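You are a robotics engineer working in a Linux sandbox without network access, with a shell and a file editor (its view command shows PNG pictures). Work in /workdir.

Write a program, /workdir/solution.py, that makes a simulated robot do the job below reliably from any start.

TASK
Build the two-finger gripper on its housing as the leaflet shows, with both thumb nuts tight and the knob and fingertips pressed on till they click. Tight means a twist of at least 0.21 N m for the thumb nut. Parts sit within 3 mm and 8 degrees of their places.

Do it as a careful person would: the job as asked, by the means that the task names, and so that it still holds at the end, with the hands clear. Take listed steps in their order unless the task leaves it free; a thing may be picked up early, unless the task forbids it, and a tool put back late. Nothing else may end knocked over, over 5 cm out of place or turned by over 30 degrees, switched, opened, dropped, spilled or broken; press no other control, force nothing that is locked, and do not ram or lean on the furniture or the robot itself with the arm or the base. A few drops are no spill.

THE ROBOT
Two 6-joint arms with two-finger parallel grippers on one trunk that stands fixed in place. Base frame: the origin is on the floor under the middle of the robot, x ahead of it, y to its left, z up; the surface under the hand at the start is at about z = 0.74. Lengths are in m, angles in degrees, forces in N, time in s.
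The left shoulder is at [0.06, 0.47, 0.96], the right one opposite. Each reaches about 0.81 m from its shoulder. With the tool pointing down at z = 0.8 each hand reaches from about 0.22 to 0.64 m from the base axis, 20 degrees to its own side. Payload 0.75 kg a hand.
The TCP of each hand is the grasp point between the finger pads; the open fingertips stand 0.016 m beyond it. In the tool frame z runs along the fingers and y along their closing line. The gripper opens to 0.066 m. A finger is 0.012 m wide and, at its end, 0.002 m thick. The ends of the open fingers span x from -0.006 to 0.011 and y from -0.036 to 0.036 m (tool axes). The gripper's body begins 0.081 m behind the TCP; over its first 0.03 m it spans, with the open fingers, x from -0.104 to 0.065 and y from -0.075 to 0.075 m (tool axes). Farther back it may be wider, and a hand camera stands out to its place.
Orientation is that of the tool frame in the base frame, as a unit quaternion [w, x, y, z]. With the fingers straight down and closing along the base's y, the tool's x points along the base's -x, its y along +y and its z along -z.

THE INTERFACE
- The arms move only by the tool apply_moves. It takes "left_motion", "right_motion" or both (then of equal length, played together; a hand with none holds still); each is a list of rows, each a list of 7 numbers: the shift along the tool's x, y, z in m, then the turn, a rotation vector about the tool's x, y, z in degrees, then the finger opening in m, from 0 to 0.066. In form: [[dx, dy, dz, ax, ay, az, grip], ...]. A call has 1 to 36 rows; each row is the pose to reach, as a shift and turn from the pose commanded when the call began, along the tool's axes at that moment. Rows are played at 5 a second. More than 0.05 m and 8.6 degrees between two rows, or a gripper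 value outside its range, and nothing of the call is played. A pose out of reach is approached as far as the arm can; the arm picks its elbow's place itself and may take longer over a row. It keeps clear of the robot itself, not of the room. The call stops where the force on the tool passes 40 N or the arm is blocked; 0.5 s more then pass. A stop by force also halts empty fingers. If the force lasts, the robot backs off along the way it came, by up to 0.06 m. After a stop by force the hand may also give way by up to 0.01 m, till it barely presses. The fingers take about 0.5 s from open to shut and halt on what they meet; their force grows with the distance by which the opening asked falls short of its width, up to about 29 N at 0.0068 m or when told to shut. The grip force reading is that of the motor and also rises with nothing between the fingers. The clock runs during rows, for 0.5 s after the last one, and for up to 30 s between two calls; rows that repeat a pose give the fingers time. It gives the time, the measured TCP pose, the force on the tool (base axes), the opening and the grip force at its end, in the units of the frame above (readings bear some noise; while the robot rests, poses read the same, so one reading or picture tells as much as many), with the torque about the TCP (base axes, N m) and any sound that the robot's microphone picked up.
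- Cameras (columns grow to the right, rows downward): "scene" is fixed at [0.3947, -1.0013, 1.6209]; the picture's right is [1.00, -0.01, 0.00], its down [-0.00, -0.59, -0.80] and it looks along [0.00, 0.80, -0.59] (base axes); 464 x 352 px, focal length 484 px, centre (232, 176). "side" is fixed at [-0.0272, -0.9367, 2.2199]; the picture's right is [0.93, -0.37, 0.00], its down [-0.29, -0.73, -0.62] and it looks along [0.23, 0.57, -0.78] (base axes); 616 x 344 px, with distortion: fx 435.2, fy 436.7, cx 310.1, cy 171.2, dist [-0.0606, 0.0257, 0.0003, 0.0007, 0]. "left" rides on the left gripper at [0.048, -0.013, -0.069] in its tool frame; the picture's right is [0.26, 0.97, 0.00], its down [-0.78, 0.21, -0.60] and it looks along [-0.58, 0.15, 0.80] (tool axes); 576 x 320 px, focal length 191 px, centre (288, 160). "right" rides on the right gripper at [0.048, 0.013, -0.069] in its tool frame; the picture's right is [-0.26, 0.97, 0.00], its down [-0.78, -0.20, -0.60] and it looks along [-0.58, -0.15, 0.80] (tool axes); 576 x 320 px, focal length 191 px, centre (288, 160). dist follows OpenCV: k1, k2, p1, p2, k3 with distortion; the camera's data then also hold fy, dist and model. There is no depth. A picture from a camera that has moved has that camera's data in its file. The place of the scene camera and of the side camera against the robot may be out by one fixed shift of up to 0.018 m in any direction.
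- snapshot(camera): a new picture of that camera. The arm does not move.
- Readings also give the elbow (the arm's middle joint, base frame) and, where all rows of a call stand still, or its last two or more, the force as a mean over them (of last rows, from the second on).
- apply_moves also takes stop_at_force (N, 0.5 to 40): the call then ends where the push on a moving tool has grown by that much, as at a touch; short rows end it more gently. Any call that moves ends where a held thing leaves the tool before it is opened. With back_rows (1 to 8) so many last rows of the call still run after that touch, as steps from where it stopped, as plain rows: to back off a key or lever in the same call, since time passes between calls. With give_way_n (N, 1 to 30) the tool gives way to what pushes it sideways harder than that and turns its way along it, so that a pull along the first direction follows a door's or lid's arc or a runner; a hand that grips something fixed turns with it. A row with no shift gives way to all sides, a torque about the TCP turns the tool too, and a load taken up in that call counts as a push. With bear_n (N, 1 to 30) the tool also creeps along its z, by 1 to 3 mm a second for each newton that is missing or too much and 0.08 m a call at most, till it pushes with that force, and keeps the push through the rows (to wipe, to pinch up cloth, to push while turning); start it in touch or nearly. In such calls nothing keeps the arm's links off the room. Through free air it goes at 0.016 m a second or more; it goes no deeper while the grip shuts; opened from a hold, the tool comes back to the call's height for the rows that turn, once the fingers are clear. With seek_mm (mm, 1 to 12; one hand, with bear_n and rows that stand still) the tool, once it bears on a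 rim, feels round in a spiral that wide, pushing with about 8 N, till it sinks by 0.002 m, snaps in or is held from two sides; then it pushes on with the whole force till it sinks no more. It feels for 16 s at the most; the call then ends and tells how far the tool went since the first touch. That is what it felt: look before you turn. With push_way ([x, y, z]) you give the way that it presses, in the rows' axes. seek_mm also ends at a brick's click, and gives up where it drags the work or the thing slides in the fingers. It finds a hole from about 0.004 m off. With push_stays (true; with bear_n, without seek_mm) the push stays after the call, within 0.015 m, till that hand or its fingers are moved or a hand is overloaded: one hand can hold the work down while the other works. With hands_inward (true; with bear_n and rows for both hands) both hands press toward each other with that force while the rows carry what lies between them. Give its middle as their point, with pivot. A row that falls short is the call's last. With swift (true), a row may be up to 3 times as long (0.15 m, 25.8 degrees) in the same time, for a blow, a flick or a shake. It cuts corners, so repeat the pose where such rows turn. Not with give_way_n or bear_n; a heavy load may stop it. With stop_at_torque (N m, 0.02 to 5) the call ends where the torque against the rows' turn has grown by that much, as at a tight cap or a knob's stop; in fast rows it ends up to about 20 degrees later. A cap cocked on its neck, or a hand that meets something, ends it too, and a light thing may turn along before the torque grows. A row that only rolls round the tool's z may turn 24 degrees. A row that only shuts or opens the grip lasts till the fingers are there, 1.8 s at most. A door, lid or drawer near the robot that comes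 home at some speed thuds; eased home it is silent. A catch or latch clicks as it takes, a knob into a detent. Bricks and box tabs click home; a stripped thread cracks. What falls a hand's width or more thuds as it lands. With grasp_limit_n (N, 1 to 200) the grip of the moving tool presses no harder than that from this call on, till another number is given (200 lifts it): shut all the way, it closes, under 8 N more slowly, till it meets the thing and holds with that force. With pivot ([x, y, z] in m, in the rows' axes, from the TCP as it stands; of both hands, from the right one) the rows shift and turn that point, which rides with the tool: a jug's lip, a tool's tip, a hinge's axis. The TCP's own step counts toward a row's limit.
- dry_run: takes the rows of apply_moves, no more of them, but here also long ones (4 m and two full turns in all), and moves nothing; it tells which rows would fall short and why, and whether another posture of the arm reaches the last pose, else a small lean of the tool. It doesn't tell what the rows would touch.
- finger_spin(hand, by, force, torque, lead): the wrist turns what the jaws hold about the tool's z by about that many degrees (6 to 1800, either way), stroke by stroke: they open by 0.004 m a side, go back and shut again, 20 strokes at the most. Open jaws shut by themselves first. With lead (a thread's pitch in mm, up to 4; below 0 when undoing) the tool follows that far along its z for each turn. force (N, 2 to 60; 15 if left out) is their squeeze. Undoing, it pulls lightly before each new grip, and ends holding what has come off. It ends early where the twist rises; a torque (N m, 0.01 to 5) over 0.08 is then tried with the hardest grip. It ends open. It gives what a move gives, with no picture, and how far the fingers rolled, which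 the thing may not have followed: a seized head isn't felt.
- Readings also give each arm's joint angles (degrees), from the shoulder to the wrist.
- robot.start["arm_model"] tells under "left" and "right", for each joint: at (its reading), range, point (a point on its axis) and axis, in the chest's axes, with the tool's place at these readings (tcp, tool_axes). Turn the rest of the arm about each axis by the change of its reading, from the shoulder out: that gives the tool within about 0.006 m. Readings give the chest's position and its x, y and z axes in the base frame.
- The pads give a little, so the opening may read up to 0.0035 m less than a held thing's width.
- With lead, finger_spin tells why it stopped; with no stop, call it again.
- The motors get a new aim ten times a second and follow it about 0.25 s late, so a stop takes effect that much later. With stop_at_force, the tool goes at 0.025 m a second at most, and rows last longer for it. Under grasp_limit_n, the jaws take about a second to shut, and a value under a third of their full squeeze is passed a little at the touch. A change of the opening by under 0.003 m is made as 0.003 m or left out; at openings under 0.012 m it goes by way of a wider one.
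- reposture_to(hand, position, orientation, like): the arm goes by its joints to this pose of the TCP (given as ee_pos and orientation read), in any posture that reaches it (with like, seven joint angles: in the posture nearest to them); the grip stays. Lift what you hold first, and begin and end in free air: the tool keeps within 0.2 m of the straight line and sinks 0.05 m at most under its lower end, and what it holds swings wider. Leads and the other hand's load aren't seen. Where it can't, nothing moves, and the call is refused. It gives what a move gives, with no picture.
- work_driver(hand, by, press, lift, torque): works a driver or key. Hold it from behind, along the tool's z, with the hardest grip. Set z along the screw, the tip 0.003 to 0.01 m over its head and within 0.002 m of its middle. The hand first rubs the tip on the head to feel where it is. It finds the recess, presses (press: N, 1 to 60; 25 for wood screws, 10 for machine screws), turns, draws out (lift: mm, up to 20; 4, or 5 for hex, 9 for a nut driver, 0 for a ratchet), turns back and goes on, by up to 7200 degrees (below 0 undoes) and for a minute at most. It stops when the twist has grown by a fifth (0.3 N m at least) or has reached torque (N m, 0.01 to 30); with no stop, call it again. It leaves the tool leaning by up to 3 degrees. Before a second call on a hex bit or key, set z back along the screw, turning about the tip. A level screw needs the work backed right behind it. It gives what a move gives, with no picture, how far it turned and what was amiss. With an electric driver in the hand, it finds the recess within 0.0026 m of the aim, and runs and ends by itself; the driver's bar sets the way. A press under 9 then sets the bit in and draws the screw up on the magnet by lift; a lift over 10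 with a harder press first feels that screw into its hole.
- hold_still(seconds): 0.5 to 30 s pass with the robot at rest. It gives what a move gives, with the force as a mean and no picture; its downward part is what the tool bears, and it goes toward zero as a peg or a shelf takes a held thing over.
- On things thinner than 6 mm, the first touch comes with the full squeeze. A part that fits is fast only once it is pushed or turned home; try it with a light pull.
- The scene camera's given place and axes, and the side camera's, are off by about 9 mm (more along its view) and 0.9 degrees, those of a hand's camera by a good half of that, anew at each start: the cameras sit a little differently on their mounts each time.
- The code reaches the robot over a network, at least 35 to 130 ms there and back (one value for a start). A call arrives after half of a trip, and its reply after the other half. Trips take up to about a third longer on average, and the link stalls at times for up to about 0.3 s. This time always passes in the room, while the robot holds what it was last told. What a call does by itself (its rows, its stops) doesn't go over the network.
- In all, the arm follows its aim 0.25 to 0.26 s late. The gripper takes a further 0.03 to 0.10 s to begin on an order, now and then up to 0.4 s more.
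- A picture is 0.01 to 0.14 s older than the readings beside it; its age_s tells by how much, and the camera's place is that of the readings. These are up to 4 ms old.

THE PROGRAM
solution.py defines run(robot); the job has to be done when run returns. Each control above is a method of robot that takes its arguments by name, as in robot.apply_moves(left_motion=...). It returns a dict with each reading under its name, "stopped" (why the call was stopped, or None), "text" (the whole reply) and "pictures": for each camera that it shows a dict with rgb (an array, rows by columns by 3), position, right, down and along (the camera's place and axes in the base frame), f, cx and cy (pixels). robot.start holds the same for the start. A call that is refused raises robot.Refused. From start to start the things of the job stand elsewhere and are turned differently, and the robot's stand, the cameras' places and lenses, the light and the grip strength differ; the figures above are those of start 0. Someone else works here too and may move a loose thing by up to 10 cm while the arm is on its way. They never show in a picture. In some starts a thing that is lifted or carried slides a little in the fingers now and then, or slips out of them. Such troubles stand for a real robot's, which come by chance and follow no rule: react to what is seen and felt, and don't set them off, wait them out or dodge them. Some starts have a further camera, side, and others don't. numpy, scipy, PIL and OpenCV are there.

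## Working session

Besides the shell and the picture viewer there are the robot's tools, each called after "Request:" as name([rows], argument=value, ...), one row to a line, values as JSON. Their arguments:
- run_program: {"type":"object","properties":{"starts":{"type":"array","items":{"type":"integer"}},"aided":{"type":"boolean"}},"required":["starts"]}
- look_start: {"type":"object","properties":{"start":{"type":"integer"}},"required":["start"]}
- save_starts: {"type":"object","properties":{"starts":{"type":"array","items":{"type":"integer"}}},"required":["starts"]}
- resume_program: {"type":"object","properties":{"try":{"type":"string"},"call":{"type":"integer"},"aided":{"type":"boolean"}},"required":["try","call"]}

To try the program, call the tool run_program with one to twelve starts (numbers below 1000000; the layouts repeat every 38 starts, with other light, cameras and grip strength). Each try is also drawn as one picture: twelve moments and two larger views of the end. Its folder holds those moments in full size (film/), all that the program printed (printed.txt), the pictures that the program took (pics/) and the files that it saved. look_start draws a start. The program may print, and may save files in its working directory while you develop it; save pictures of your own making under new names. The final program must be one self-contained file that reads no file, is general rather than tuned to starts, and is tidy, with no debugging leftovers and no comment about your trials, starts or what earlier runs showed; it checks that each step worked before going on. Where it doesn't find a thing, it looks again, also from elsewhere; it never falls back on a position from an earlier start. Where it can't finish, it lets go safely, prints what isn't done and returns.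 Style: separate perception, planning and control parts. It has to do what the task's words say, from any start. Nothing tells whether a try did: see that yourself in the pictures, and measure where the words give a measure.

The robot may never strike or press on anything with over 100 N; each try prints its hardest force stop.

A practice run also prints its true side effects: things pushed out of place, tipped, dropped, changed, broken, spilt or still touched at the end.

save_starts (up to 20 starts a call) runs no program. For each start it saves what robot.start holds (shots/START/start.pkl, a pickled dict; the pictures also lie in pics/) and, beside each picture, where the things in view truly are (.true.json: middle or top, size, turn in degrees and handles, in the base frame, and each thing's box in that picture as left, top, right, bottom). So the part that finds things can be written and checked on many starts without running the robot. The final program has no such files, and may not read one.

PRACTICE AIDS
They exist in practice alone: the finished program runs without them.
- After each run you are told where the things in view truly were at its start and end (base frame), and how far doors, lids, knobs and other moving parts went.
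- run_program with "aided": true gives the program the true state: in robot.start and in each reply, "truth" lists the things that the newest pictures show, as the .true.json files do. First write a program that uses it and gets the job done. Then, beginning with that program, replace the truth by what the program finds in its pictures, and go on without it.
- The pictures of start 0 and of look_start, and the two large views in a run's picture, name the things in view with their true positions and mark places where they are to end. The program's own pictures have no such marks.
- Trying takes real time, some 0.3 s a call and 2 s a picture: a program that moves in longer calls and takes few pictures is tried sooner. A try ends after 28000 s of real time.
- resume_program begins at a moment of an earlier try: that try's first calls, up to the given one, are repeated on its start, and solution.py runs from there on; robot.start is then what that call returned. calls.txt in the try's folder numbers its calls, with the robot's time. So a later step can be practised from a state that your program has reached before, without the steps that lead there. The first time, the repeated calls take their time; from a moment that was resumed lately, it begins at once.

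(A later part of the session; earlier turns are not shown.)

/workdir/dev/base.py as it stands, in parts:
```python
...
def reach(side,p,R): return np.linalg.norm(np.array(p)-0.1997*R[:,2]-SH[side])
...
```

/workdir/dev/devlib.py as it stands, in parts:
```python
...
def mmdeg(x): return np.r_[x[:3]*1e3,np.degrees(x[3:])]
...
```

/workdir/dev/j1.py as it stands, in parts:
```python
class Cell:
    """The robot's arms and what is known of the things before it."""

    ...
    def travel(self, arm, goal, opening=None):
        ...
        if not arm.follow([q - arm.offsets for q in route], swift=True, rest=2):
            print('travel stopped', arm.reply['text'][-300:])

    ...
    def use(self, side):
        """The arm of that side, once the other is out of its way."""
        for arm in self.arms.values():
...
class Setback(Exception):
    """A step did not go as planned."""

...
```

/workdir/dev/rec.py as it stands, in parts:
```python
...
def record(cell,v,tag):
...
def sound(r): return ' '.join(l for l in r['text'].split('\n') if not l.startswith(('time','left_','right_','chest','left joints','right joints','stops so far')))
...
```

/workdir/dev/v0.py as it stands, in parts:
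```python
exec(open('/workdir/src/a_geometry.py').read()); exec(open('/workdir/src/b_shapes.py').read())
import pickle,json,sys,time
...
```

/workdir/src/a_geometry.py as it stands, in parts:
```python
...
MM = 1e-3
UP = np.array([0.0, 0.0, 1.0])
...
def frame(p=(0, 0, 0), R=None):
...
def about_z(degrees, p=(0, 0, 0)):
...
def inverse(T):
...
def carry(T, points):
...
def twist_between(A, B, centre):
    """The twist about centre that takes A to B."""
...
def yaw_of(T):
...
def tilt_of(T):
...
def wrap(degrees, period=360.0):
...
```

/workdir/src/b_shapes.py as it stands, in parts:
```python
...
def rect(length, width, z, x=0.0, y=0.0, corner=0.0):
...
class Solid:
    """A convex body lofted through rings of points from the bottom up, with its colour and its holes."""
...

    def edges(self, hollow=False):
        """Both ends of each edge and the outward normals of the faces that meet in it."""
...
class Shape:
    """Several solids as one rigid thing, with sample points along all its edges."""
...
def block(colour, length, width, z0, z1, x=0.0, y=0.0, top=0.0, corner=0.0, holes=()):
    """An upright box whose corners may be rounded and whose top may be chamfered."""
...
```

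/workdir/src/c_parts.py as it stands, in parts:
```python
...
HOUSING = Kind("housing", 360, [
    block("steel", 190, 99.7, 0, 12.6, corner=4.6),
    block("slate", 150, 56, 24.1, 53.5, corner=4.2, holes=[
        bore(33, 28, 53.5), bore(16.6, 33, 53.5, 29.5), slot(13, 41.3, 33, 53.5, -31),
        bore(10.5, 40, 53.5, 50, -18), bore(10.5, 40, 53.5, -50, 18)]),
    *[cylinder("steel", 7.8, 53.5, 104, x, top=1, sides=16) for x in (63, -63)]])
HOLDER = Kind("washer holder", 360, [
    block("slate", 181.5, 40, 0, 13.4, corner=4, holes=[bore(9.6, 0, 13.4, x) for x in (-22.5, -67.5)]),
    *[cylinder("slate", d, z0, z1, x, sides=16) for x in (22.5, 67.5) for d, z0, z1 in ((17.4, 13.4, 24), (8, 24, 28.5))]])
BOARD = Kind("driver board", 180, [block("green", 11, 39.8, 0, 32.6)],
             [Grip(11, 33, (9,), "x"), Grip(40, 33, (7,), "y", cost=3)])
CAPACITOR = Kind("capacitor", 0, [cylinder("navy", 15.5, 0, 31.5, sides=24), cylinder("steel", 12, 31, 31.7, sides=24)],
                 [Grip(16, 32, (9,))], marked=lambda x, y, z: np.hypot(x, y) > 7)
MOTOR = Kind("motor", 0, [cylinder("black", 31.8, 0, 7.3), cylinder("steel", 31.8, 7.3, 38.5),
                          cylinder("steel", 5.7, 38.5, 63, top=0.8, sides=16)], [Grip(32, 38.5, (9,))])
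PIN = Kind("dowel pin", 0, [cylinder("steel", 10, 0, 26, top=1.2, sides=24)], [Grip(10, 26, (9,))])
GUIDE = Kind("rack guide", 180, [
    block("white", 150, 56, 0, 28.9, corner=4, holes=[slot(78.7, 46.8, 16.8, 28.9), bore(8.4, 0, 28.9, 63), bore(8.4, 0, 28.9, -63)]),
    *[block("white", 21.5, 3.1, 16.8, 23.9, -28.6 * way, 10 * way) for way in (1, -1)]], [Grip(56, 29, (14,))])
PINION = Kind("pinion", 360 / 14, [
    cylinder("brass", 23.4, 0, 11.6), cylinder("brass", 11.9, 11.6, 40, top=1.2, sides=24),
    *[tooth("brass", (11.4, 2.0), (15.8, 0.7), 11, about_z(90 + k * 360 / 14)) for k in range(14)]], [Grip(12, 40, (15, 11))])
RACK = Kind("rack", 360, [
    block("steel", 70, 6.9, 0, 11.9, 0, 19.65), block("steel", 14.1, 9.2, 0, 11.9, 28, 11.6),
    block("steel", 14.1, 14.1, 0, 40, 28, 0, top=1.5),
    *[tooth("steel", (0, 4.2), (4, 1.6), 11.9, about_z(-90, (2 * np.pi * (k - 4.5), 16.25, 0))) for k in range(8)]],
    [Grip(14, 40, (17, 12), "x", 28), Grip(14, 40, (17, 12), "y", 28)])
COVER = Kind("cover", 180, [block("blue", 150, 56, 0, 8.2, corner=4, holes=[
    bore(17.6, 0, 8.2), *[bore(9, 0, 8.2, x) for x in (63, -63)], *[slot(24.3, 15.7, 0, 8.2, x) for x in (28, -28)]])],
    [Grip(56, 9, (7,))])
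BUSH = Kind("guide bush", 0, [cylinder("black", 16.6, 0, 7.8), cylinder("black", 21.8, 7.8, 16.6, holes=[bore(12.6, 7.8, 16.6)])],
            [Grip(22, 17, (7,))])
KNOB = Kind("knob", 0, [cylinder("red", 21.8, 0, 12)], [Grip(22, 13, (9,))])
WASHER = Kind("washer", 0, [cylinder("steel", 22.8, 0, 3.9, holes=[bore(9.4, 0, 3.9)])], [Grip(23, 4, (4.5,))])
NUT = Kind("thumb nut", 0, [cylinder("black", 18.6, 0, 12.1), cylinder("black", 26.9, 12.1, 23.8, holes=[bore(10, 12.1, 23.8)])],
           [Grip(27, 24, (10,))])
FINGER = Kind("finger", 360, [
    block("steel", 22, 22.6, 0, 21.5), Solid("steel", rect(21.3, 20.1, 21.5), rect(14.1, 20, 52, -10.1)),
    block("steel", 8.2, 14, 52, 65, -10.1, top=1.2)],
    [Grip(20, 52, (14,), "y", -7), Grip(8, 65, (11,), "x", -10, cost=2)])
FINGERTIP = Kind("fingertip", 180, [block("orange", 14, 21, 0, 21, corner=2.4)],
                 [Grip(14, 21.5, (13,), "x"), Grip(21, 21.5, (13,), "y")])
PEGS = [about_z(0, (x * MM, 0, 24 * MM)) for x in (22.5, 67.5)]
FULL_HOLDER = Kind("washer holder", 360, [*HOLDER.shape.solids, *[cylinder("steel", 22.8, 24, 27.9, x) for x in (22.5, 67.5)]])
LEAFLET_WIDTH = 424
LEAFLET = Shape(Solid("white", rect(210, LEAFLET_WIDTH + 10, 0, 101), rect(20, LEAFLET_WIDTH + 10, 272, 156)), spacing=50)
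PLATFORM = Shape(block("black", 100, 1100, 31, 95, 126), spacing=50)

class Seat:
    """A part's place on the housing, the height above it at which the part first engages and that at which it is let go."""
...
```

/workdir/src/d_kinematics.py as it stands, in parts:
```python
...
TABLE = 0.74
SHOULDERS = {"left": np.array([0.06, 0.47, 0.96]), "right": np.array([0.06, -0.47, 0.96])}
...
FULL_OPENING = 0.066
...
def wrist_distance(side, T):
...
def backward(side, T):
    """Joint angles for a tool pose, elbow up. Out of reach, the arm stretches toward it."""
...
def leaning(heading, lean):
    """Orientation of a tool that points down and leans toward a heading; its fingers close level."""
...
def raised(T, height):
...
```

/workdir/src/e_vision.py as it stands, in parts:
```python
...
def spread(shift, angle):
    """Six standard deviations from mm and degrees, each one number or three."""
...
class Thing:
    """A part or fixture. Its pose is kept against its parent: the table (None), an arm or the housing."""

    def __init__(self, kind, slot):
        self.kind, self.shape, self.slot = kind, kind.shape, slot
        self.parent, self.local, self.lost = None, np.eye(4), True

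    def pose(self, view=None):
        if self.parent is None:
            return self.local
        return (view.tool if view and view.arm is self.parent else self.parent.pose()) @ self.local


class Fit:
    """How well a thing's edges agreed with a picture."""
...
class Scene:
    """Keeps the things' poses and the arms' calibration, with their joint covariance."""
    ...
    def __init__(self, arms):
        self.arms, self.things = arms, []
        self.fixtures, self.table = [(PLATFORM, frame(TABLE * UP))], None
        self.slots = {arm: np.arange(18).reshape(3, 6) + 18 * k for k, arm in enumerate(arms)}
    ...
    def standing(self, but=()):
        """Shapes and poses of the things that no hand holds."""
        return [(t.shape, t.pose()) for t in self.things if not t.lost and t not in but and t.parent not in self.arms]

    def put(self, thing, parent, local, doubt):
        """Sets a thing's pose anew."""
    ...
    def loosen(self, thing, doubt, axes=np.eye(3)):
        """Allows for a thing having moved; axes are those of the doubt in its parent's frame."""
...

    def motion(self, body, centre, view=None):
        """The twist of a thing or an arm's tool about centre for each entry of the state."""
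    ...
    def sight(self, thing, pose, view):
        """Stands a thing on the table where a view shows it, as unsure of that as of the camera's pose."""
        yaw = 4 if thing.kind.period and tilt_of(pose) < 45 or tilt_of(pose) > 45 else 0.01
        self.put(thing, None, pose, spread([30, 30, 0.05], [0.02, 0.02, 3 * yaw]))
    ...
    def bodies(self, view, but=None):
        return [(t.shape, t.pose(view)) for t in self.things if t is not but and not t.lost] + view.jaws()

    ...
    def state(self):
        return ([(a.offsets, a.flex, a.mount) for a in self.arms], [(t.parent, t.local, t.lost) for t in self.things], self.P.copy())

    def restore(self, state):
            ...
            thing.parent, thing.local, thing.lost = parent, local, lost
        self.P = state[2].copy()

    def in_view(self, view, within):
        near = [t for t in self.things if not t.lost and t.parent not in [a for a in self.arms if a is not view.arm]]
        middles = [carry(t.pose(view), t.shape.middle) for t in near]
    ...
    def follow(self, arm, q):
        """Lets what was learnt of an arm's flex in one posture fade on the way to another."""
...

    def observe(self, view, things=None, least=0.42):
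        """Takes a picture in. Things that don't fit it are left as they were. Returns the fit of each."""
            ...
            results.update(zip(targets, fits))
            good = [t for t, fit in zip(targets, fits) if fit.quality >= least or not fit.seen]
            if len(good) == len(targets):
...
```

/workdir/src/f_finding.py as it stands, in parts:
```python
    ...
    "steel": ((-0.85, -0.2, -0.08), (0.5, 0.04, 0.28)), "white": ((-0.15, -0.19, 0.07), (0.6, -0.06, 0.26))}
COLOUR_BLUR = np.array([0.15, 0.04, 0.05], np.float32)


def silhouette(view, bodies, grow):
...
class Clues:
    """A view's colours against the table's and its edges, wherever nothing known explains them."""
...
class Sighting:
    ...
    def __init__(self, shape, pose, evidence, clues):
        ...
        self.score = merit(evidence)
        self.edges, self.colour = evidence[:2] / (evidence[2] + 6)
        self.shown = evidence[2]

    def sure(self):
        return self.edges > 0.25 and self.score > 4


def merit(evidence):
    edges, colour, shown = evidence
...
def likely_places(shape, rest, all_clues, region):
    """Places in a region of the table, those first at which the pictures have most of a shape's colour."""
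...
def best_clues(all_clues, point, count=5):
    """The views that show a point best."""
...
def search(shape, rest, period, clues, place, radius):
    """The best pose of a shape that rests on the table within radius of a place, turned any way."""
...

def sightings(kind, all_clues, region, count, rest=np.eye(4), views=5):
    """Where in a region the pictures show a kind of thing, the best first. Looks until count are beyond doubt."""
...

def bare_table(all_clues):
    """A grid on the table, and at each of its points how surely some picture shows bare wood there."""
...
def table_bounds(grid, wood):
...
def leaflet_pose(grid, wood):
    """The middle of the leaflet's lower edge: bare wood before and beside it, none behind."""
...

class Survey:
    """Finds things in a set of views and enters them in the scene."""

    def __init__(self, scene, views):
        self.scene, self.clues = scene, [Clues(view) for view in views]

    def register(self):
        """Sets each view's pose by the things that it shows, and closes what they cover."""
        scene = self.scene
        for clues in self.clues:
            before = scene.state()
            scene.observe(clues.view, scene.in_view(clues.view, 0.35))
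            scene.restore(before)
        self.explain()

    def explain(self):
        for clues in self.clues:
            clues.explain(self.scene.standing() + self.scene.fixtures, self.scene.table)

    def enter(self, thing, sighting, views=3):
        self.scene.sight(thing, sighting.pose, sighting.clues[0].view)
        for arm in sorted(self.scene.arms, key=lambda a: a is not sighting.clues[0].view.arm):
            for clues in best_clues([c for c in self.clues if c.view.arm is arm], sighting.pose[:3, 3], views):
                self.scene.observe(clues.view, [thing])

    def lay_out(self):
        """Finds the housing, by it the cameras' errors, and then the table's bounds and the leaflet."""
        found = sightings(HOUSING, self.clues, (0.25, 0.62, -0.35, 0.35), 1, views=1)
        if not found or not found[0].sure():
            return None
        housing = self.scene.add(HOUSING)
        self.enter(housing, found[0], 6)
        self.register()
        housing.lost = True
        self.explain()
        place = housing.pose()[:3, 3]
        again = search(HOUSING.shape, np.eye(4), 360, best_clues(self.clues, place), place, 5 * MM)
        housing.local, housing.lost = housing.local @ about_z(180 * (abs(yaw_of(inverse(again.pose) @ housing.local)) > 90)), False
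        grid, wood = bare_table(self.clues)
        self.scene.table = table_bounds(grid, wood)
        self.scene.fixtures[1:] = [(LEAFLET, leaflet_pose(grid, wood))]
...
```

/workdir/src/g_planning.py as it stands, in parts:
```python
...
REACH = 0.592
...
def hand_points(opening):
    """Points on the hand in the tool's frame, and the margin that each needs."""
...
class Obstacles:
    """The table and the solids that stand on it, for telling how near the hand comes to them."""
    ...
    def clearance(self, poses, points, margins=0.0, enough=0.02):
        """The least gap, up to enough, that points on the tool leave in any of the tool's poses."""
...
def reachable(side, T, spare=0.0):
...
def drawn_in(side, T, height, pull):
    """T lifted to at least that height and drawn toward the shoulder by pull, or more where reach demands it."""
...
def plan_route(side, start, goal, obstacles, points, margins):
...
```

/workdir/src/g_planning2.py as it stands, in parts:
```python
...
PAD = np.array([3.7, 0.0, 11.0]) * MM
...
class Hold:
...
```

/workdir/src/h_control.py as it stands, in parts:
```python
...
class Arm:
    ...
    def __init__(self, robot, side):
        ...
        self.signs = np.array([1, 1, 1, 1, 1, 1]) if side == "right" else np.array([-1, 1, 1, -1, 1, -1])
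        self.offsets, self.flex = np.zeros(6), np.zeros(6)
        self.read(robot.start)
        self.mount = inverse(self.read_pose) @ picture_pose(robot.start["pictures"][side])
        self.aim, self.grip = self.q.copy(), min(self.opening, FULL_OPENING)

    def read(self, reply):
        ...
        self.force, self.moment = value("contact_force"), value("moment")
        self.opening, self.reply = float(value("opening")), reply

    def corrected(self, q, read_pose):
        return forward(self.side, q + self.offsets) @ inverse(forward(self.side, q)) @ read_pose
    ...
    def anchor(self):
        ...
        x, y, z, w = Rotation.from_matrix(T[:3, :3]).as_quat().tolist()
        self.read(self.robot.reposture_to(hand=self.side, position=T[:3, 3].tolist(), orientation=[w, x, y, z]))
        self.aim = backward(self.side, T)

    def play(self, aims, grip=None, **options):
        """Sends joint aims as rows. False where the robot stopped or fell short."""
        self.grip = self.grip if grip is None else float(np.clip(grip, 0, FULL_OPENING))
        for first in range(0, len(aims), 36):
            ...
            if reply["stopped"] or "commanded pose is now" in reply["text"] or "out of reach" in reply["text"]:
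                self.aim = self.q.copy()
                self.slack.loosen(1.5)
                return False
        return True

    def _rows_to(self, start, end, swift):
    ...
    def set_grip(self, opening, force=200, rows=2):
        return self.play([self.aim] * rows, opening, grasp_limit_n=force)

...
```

```bash
cd /workdir; python3 - <<'E'
def sub(f,*pairs):
    s=open(f).read()
    for a,b in zip(pairs[::2],pairs[1::2]):
        assert a in s,(f,a); s=s.replace(a,b)
    open(f,'w').write(s)
sub('src/b_shapes.py','''    def edges(self, hollow=False):''','''    def moved(self, T):
        return Solid(self.colour, *carry(T, self.rings) / MM, holes=[hole.moved(T) for hole in self.holes])

    def edges(self, hollow=False):''')
s=open('src/c_parts.py').read(); a=s.index('FULL_HOLDER'); b=s.index('LEAFLET_WIDTH = '); s=s[:a]+s[b:]
a=s.index('class Seat:')
s=s[:a].rstrip()+'''
# What may stand on the table, for as long as nothing has been seen.
UNSEEN = Shape(block("white", 600, 1300, 0, 108, 480), Solid("white", rect(200, 900, 0, 680), rect(50, 900, 270, 755)), spacing=200)


class Seat:
    """A part's place on the housing, and the height above it at which the part first engages.

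    how: "slide" goes in and may be felt into its hole, "set" goes on without that, "drop" is let go just above its place,
    "click" is pressed on and "screw" is screwed on. on is the seat of a sliding part that carries this one.
    """

    def __init__(self, kind, x, y, z, entry, how="slide", yaw=0.0, on=None):
        self.kind, self.local, self.how, self.on = kind, about_z(yaw, np.array([x, y, z]) * MM), how, on
        self.entry, self.release = entry * MM, {"drop": 4, "screw": 6.4}.get(how, 0) * MM


RACK_SEATS = [Seat(RACK, 0, 0, 71.3, 13, yaw=yaw) for yaw in (0, 180)]
FINGER_SEATS = [Seat(FINGER, 28 * way, 0, 93, 18, "set", 90 - 90 * way, on) for way, on in zip((1, -1), RACK_SEATS)]
SEATS = [
    Seat(BOARD, -31, 0, 33.8, 20), Seat(CAPACITOR, 29.5, 0, 34, 20), Seat(MOTOR, 0, 0, 27.6, 26),
    Seat(PIN, 50, -18, 41, 13), Seat(PIN, -50, 18, 41, 13),
    Seat(GUIDE, 0, 0, 54.3, 50), Seat(PINION, 0, 0, 71.3, 20), *RACK_SEATS,
    Seat(COVER, 0, 0, 84, 27), Seat(BUSH, 0, 0, 85, 26), Seat(KNOB, 0, 0, 103.3, 8, "click"),
    *[Seat(WASHER, x, 0, 92.3, 12, "drop") for x in (63, -63)], *[Seat(NUT, x, 0, 96.1, 8, "screw") for x in (63, -63)],
    *FINGER_SEATS, *[Seat(FINGERTIP, 17.9 * way, 0, 145, 13, "click", on=on) for way, on in zip((1, -1), FINGER_SEATS)]]
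# The loose things, those first that are easiest to tell from the others.
INVENTORY = [COVER, HOLDER, GUIDE, FINGERTIP, FINGERTIP, KNOB, NUT, NUT, BOARD, CAPACITOR, PINION, BUSH,
             RACK, RACK, MOTOR, FINGER, FINGER, PIN, PIN]
THREAD_PITCH = 1.25 * MM
'''
open('src/c_parts.py','w').write(s)
sub('src/e_vision.py','''        self.parent, self.local, self.lost = None, np.eye(4), True
''','''        self.parent, self.local, self.lost = None, np.eye(4), True
        self.least = 0.42

    def gone(self):
        return self.lost or isinstance(self.parent, Thing) and self.parent.gone()

    def middle(self):
        return carry(self.pose(), self.shape.middle)
''','''if not t.lost and t not in but''','''if not t.gone() and t not in but''',
'''if t is not but and not t.lost]''','''if t is not but and not t.gone()]''',
'''if not t.lost and t.parent not in [a''','''if not t.gone() and t.parent not in [a''',
'''def observe(self, view, things=None, least=0.42):''','''def observe(self, view, things=None):''',
'''if fit.quality >= least or not fit.seen]''','''if fit.quality >= getattr(t, "least", 0.42) or not fit.seen]''',
'''        return ([(a.offsets, a.flex, a.mount) for a in self.arms], [(t.parent, t.local, t.lost) for t in self.things], self.P.copy())''',
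'''        return ([(a.offsets, a.flex, a.mount) for a in self.arms], [(t.parent, t.local, t.lost) for t in self.things],
                self.P.copy(), dict(self.last_posture))''',
'''        self.P = state[2].copy()''','''        self.P, self.last_posture = state[2].copy(), dict(state[3])''',
'''Its pose is kept against its parent: the table (None), an arm or the housing."""''','''Its pose is kept against its parent: the table (None), an arm or another thing."""''',
'''        self.fixtures, self.table = [(PLATFORM, frame(TABLE * UP))], None''','''        self.fixtures, self.table = [(PLATFORM, frame(TABLE * UP))], None''',
'''        yaw = 4 if thing.kind.period and tilt_of(pose) < 45 or tilt_of(pose) > 45 else 0.01''','''        yaw = 4 if thing.kind.period or 45 < tilt_of(pose) < 135 else 0.01''',
'''    def motion(self, body, centre, view=None):''','''    def with_load(self, thing):
        """A thing's shape together with that of the parts that it carries."""
        load = [solid.moved(t.local) for t in self.things if t.parent is thing and not t.lost for solid in t.shape.solids]
        return Shape(*thing.shape.solids, *load) if load else thing.shape

    def motion(self, body, centre, view=None):''')
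s=open('src/f_finding.py').read()
a=s.index('def sightings('); b=s.index('def bare_table')
s=s[:a]+'''def sightings(shape, period, all_clues, region, rest=np.eye(4), views=5):
    """Where in a region the pictures show a shape, the best first."""
    found = []
    apart = np.ptp(carry(rest, shape.corners)[:, :2], axis=0).max() / 2 + 6 * MM
    for place in likely_places(shape, rest, all_clues, region)[:10]:
        clues = best_clues(all_clues, place + 0.01 * UP, views)
        if clues and all(np.linalg.norm((s.middle - place)[:2]) > apart for s in found if s.likely):
            found.append(search(shape, rest, period, clues, place, 8 * MM + 0.4 * shape.radius))
            if found[-1].certain and found[-1].edges > 0.44:
                break
    return sorted(found, key=lambda s: -s.score)


'''+s[b:]
a=s.index('        self.edges, self.colour = evidence'); b=s.index('def merit')
s=s[:a]+'''        self.edges, self.colour = evidence[:2] / (evidence[2] + 6)
        quality = self.score / (evidence[2] + 6)
        self.likely = self.edges > 0.24 and quality > 0.24 and self.score > 6
        self.certain = self.edges > 0.3 and quality > 0.35 and self.score > 16


'''+s[b:]
a=s.index('class Survey:')
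s=s[:a]+'''class Survey:
    """Finds things in a set of views and enters them in the scene."""

    def __init__(self, scene):
        self.scene, self.clues = scene, []

    def add(self, views):
        self.clues += [Clues(view) for view in views]
        self.register()

    def register(self):
        """Sets each view's pose by the things that it shows."""
        for clues in self.clues:
            before = self.scene.state()
            self.scene.observe(clues.view, self.scene.in_view(clues.view, 0.35))
            self.scene.restore(before)
        self.explain()

    def explain(self):
        for clues in self.clues:
            clues.explain(self.scene.bodies(clues.view) + self.scene.fixtures, self.scene.table)

    def enter(self, thing, sighting, views=3):
        self.scene.sight(thing, sighting.pose, sighting.clues[0].view)
        for arm in sorted(self.scene.arms, key=lambda a: a is not sighting.clues[0].view.arm):
            for clues in best_clues([c for c in self.clues if c.view.arm is arm], sighting.pose[:3, 3], views):
                self.scene.observe(clues.view, [thing])
        self.register() if thing.shape.radius > 0.05 else self.explain()

    def lay_out(self, housing):
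        """Finds the housing, by it the cameras' errors, and then the table's bounds and the leaflet."""
        found = sightings(housing.shape, 360, self.clues, (0.25, 0.62, -0.35, 0.35), views=1)
        if not found or not found[0].likely:
            return
        self.enter(housing, found[0], 6)
        housing.lost, place = True, housing.pose()[:3, 3]
        self.explain()
        again = search(housing.shape, np.eye(4), 360, best_clues(self.clues, place), place, 5 * MM)
        if abs(yaw_of(inverse(again.pose) @ housing.local)) > 90:
            housing.local = housing.local @ about_z(180)
        housing.lost = False
        grid, wood = bare_table(self.clues)
        self.scene.table = table_bounds(grid, wood)
        self.scene.fixtures[1:] = [(LEAFLET, leaflet_pose(grid, wood))]
        self.explain()

    def candidates(self, thing, region):
        return sightings(self.scene.with_load(thing), thing.kind.period, self.clues, region)
'''
open('src/f_finding.py','w').write(s)
sub('src/h_control.py','''        self.offsets, self.flex = np.zeros(6), np.zeros(6)
''','''        self.offsets, self.flex, self.clicks = np.zeros(6), np.zeros(6), 0
''','''        self.opening, self.reply = float(value("opening")), reply
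''','''        self.opening, self.reply = float(value("opening")), reply
        self.clicks += any("heard" in line and ("snap" in line or "click" in line) for line in reply.get("text", "").splitlines())
''','''        self.read(self.robot.reposture_to(hand=self.side, position=T[:3, 3].tolist(), orientation=[w, x, y, z]))
        self.aim = backward(self.side, T)
''','''        try:
            self.read(self.robot.reposture_to(hand=self.side, position=T[:3, 3].tolist(), orientation=[w, x, y, z]))
        except self.robot.Refused:
            return
        self.aim, self.anchored = backward(self.side, T), True
''','''        self.aim, self.grip = self.q.copy(), min(self.opening, FULL_OPENING)''','''        self.aim, self.anchored, self.grip = self.q.copy(), False, min(self.opening, FULL_OPENING)''',
'''                self.aim = self.q.copy()
                self.slack.loosen(1.5)
                return False
        return True
''','''                self._lose_aim()
                return False
        return True

    def _lose_aim(self):
        self.aim, self.anchored = self.q.copy(), False
        self.slack.loosen(1.5)
''','''        self.aim = self.q.copy()
        self.slack.loosen(1.5)
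''' ,'''        self._lose_aim()

    def roll(self, degrees, pace, **options):
        """Turns the last joint alone, by up to pace degrees a row."""
        count = int(np.ceil(abs(degrees) / pace - 1e-6))
        return self.play([self.aim + np.eye(6)[5] * degrees * (k + 1) / count for k in range(count)], **options)
''','''        return self.play([self.aim] * rows, opening, grasp_limit_n=force)''','''        done = self.play([self.aim] * rows, opening, grasp_limit_n=force)
        self.slack.loosen(1)
        return done''')
E
cat > src/g_planning3.py <<'E'


# ======================================================================================
# Planning: where to look from, and how to turn a nut
# ======================================================================================

# The left hand's x, y, heading and lean for a sweep of the table; the right hand's are mirrored.
SWEEP = ((0.26, 0.44, -90, -20), (0.26, 0.35, -90, -20), (0.32, 0.36, -60, -20), (0.42, 0.36, 0, -20), (0.5, 0.36, 0, -20),
         (0.5, 0.28, -30, -20), (0.54, 0.28, -60, -10), (0.54, 0.2, -60, 0), (0.5, 0.12, 0, 10), (0.42, 0.1, -40, -5),
         (0.34, 0.06, 10, -20), (0.3, 0.01, 0, -20), (0.3, 0.14, -30, -20))


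def sweep_poses(side, height, swing):
    way = 1 if side == "left" else -1
    poses = [frame([x, way * y, height], leaning(way * (heading + swing), lean)) for x, y, heading, lean in SWEEP]
    return [T for T in poses if reachable(side, T)]


def viewpoints(point, distance, count, obstacles, outlines):
    """Of the arms with these outlines, the one that looks at a point best, and tool poses that face it from different sides."""
    looks = [(heading, lean) for heading in range(-180, 180, 30) for lean in (-15, 0, 15, 30, 42)]
    poses = np.array([frame(point - distance * R[:, 2], R) for R in (leaning(*look) for look in looks)])
    headings, leans = np.array(looks, float).T
    best = np.inf, None, []
    for side, outline in outlines.items():
        costs, chosen, total = posture_cost(side, poses, 0.01) + (leans / 20) ** 2, [], 0.0
        while len(chosen) < count and np.isfinite(costs.min()):
            k = costs.argmin()
            if obstacles.clearance(poses[k], *outline) > 12 * MM:
                chosen, total = chosen + [k], total + costs[k]
                costs += 12 * np.exp(-(wrap(headings - headings[k]) / 40) ** 2)
            costs[k] = np.inf
        total += 30 * (count - len(chosen))
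        if total < best[0]:
            best = total, side, sorted(poses[chosen], key=lambda T: backward(side, T)[5])
    return best[1:]


class Strokes:
    """The headings through which one hand, leaning by so much, can carry a nut round clockwise."""

    GAP = 7 * MM

    def __init__(self, side, lean, headings):
        self.side, self.lean, self.headings = side, lean, headings
        self.hold = Hold(NUT.grips[0], 0, lean, 11)

    def tool(self, nut, heading, firm=False):
        """An upright hand has the nut on its roll axis, unless the grip is to be firm."""
        return nut @ about_z(heading) @ self.hold.local @ frame([0 if self.lean else PAD[0] - (3 if firm else 0.5) * MM, 0, 0])

    def heading(self, nut, tool):
        return yaw_of((inverse(nut) @ tool)[:3, :3] @ leaning(0, self.lean).T)


def plan_strokes(nut, obstacles):
    """The strokes that screw a nut down soonest, or None."""
    best = -np.inf, None
    for lean in (0, 8, 15, 22, 29, 36, 43):
        for side in SHOULDERS:
            strokes = Strokes(side, lean, np.arange(360, -361, -8.0))
            tools = np.array([strokes.tool(nut, heading) for heading in strokes.headings])
            q, outline = backward(side, tools), hand_points(strokes.hold.opening(Strokes.GAP))
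            free = (reachable(side, tools, 4 * MM) & reachable(side, raised(tools, 25 * MM))
                    & (np.abs(q[:, 3]) < 70) & (np.abs(q[:, 5]) < 160))
            for k in np.flatnonzero(free):
                free[k] = obstacles.clearance([tools[k], raised(tools[k], -6 * MM)], *outline, 5 * MM) > 1.5 * MM
            ends = np.flatnonzero(np.diff(np.r_[0, free, 0]))
            for first, last in zip(ends[::2], ends[1::2]):
                spare = max(last - first - (12 if lean else 37), 0)
                run = slice(first + spare // 2, last - (spare + 1) // 2)
                tight = np.clip(1 - (REACH - wrist_distance(side, tools[run]).max()) / 0.03, 0, 1)
                score = 8 * (last - first - spare) - 0.6 * lean - 15 * tight + 30 * (lean == 0)
                if last - first > 3 and score > best[0]:
                    best = score, Strokes(side, lean, strokes.headings[run])
    return best[1]
E
cat > src/i_cell.py <<'E'


# ======================================================================================
# Control: both arms among the things
# ======================================================================================

class Setback(Exception):
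    """A step did not go as planned."""


class Cell:
    """The robot's arms and what is known of the things before it."""

    def __init__(self, robot):
        self.arms = {side: Arm(robot, side) for side in SHOULDERS}
        self.scene = scene = Scene(list(self.arms.values()))
        self.parked, self.doubted, self.surveyed = set(), set(), False
        self.housing = scene.add(HOUSING)
        for kind in INVENTORY:
            thing = scene.add(kind)
            for peg in PEGS if kind is HOLDER else ():
                scene.put(scene.add(WASHER), thing, peg, spread([0.5, 0.5, 0.2], [0.3, 0.3, 0.01]))

    def held(self, arm):
        return next((t for t in self.scene.things if t.parent is arm and not t.lost), None)

    def obstacles(self, but=()):
        bodies = self.scene.fixtures + self.scene.standing(but)
        if not self.surveyed:
            bodies.append((UNSEEN, frame(TABLE * UP)))
        elif self.housing.lost:
            top = self.scene.with_load(self.housing).high[2] / MM
            bodies.append((Shape(block("slate", 380, 300, 0, top), spacing=200), self.housing.pose()))
        return Obstacles(bodies)

    def outline(self, arm):
        points, margins = hand_points(max(arm.grip, arm.opening))
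        part = self.held(arm)
        if part:
            load = carry(part.local, part.shape.points[::7])
            points, margins = np.vstack([points, load]), np.r_[margins, np.zeros(len(load))]
        return points, margins

    def check_hold(self, arm):
        part = self.held(arm)
        if part and arm.opening < min(np.ptp(part.shape.corners, axis=0).min(), min(g.width for g in part.kind.grips) * MM) / 2 + 0.5 * MM:
            self.scene.put(part, None, part.pose(), spread(1, 1))
            part.lost = True
            raise Setback(f"the {part.kind.name} slipped out of the fingers")

    def rise(self, arm, height):
        """Lifts the hand straight up, or as near to that as it can reach."""
        arm.glide(drawn_in(arm.side, raised(arm.pose(), height), 0, 0), free=False)
        if not arm.anchored:
            arm.anchor()
        self.check_hold(arm)

    def travel(self, arm, goal, opening=None):
        if not arm.anchored:
            arm.anchor()
        if opening is not None:
            arm.grip = opening
        route = plan_route(arm.side, arm.pose(), goal, self.obstacles(), *self.outline(arm))
        if route is None:
            raise Setback("the hand has no free way")
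        self.parked.discard(arm)
        arrived = arm.follow([q - arm.offsets for q in route], swift=True, rest=2)
        note('travel stopped', sound(arm.reply), arm.force, arm.opening) if not arrived else 0 #D
        self.check_hold(arm)
        if not arrived:
            raise Setback("the hand was stopped on its way")

    def park(self, arm):
        if arm not in self.parked:
            self.travel(arm, frame([0.30, SHOULDERS[arm.side][1], 1.03], leaning(0, 10)))
            self.parked.add(arm)

    def use(self, side):
        """The arm of that side, once the other is out of its way."""
        for arm in self.arms.values():
            if arm.side != side:
                self.park(arm)
        return self.arms[side]

    def see(self, arm):
        """Takes a picture in, allowing for a slide of the held part. Returns how well each thing fitted it."""
        self.check_hold(arm)
        scene, view, part = self.scene, arm.look(), self.held(arm)
        before = scene.state()
        T0 = view.T.copy() #D
        fits = scene.observe(view)
        for shift, angle in ((2, 4), (5, 12)) if part in fits else ():
            steady = scene.state()
            scene.restore(before)
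            scene.loosen(part, spread([shift, 0.1, shift], [0.5, angle, 0.5]))
            slid = scene.observe(view)
            if slid[part].quality > max(fits[part].quality + 0.05, part.least):
                note('  SLID %.2f %.2f' % (fits[part].quality, slid[part].quality), mmdeg(twist_between(steady[1][scene.things.index(part)][1], part.local, PAD))) #D
                fits = slid
            else:
                scene.restore(steady)
            if fits[part].quality > 0.55:
                break
        for thing, fit in fits.items():
            if isinstance(thing, Thing) and thing.parent is None and fit.seen > 15:
                (self.doubted.add if fit.quality < 0.2 else self.doubted.discard)(thing)
        record(self, view, fits, T0) #D
        return fits

    def confirm(self, arm, thing):
        """Looks at a thing and makes sure that it, and what stands near it, is where it was."""
        fit = self.see(arm).get(thing, Fit())
        if fit.seen > 5 and fit.quality < thing.least:
            self.doubted.add(thing)
            raise Setback(f"the {thing.kind.name} is not where it was")
        if not self.held(arm) and any(np.linalg.norm(t.middle() - thing.middle()) < 0.12 for t in self.doubted):
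            raise Setback(f"something beside the {thing.kind.name} is not where it was")

    def sweep(self, height=0.9, swing=0):
        """Pictures of the whole table."""
        views = []
        for side in sorted(self.arms, key=lambda s: self.arms[s] in self.parked):
            arm = self.use(side)
            for pose in sweep_poses(side, height, swing) if not self.held(arm) else ():
                if self.obstacles().clearance(pose, *hand_points(FULL_OPENING)) > 12 * MM:
                    self.travel(arm, pose, FULL_OPENING)
                    views.append(arm.look())
                    record(self, views[-1]) #D
        return views

    def views_of(self, point, distance, count):
        """Pictures of a point from several sides, by a hand that holds nothing."""
        outlines = {side: hand_points(FULL_OPENING) for side, arm in self.arms.items() if not self.held(arm)}
        side, poses = viewpoints(point, distance, count, self.obstacles(), outlines)
        views = []
        for pose in poses:
            self.travel(self.use(side), pose, FULL_OPENING)
            views.append(self.arms[side].look())
            record(self, views[-1]) #D
        return views

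    def survey(self):
        """Finds the housing and everything else for the first time."""
        survey = Survey(self.scene)
        for height, swing in ((0.9, 0), (0.93, 25), (0.89, -25)):
            survey.add(self.sweep(height, swing))
            if self.housing.lost:
                survey.lay_out(self.housing)
            self.surveyed = not self.housing.lost
            if self.surveyed and self.identify(survey, WHOLE_TABLE):
                break
        if not self.surveyed:
            raise Setback("the housing was not found")

    def identify(self, survey, region):
        """Enters the lost things that a survey shows in a region, after a closer look where it leaves doubt."""
        unsure = []
        for thing in [t for t in self.scene.things if t.lost]:
            found = survey.candidates(thing, region)
            note('  find', thing.kind.name, *['%.0f e%.2f c%.2f %s' % (f.score, f.edges, f.colour, f.middle[:2] * 1e3) for f in found[:2]]) if not found or not found[0].certain or region is not WHOLE_TABLE else 0 #D
            if found and found[0].certain:
                survey.enter(thing, found[0])
            else:
                unsure.append(thing)
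        for thing in unsure:
            seen = []
            for _ in range(4):
                found = survey.candidates(thing, region)
                fresh = [s for s in found if s.score > 0 and all(np.linalg.norm(s.middle - p) > 0.03 for p in seen)]
                note('  again', thing.kind.name, *['%.0f e%.2f c%.2f %s' % (f.score, f.edges, f.colour, f.middle[:2] * 1e3) for f in found[:2]]) #D
                if found and (found[0].certain or found[0].likely and found[0] not in fresh):
                    survey.enter(thing, found[0])
                if not thing.lost or not fresh or len(seen) == 3:
                    break
                seen.append(fresh[0].middle)
                survey.add(self.views_of(np.r_[seen[-1][:2], TABLE + 0.01], 0.12, 3))
        return not any(t.lost for t in self.scene.things)

    def find_lost(self):
        """Looks for what is lost or in doubt: round its last place, then on the whole table."""
        was = {thing: thing.middle() for thing in self.doubted}
        for thing in self.doubted:
            thing.lost = True
        self.doubted, survey = set(), Survey(self.scene)
        for thing in self.scene.things:
            if thing.lost and thing.pose()[2, 3] > 0:
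                x, y, _ = thing.middle()
                survey.add(self.views_of(np.array([x, y, TABLE]), 0.21 if thing is self.housing else 0.155, 4))
                self.identify(survey, (max(x - 0.15, 0.18), x + 0.15, y - 0.15, y + 0.15))
        if any(t.lost for t in self.scene.things):
            survey.add(self.sweep(0.93))
            self.identify(survey, WHOLE_TABLE)
        for thing, middle in was.items():
            note('REFOUND', thing.kind.name, thing.lost, (thing.middle() - middle) * 1e3) #D
            if not thing.lost and np.linalg.norm(thing.middle() - middle) < 4 * MM:
                thing.least = 0.3
E
python3 - <<'E'
s=open('/workdir/src/f_finding.py').read()
s=s.replace('''COLOUR_BLUR = np.array([0.15, 0.04, 0.05], np.float32)
''','''COLOUR_BLUR = np.array([0.15, 0.04, 0.05], np.float32)
WHOLE_TABLE = (0.18, 0.74, -0.62, 0.62)
''')
open('/workdir/src/f_finding.py','w').write(s)
E
```

```text
(no output)
```

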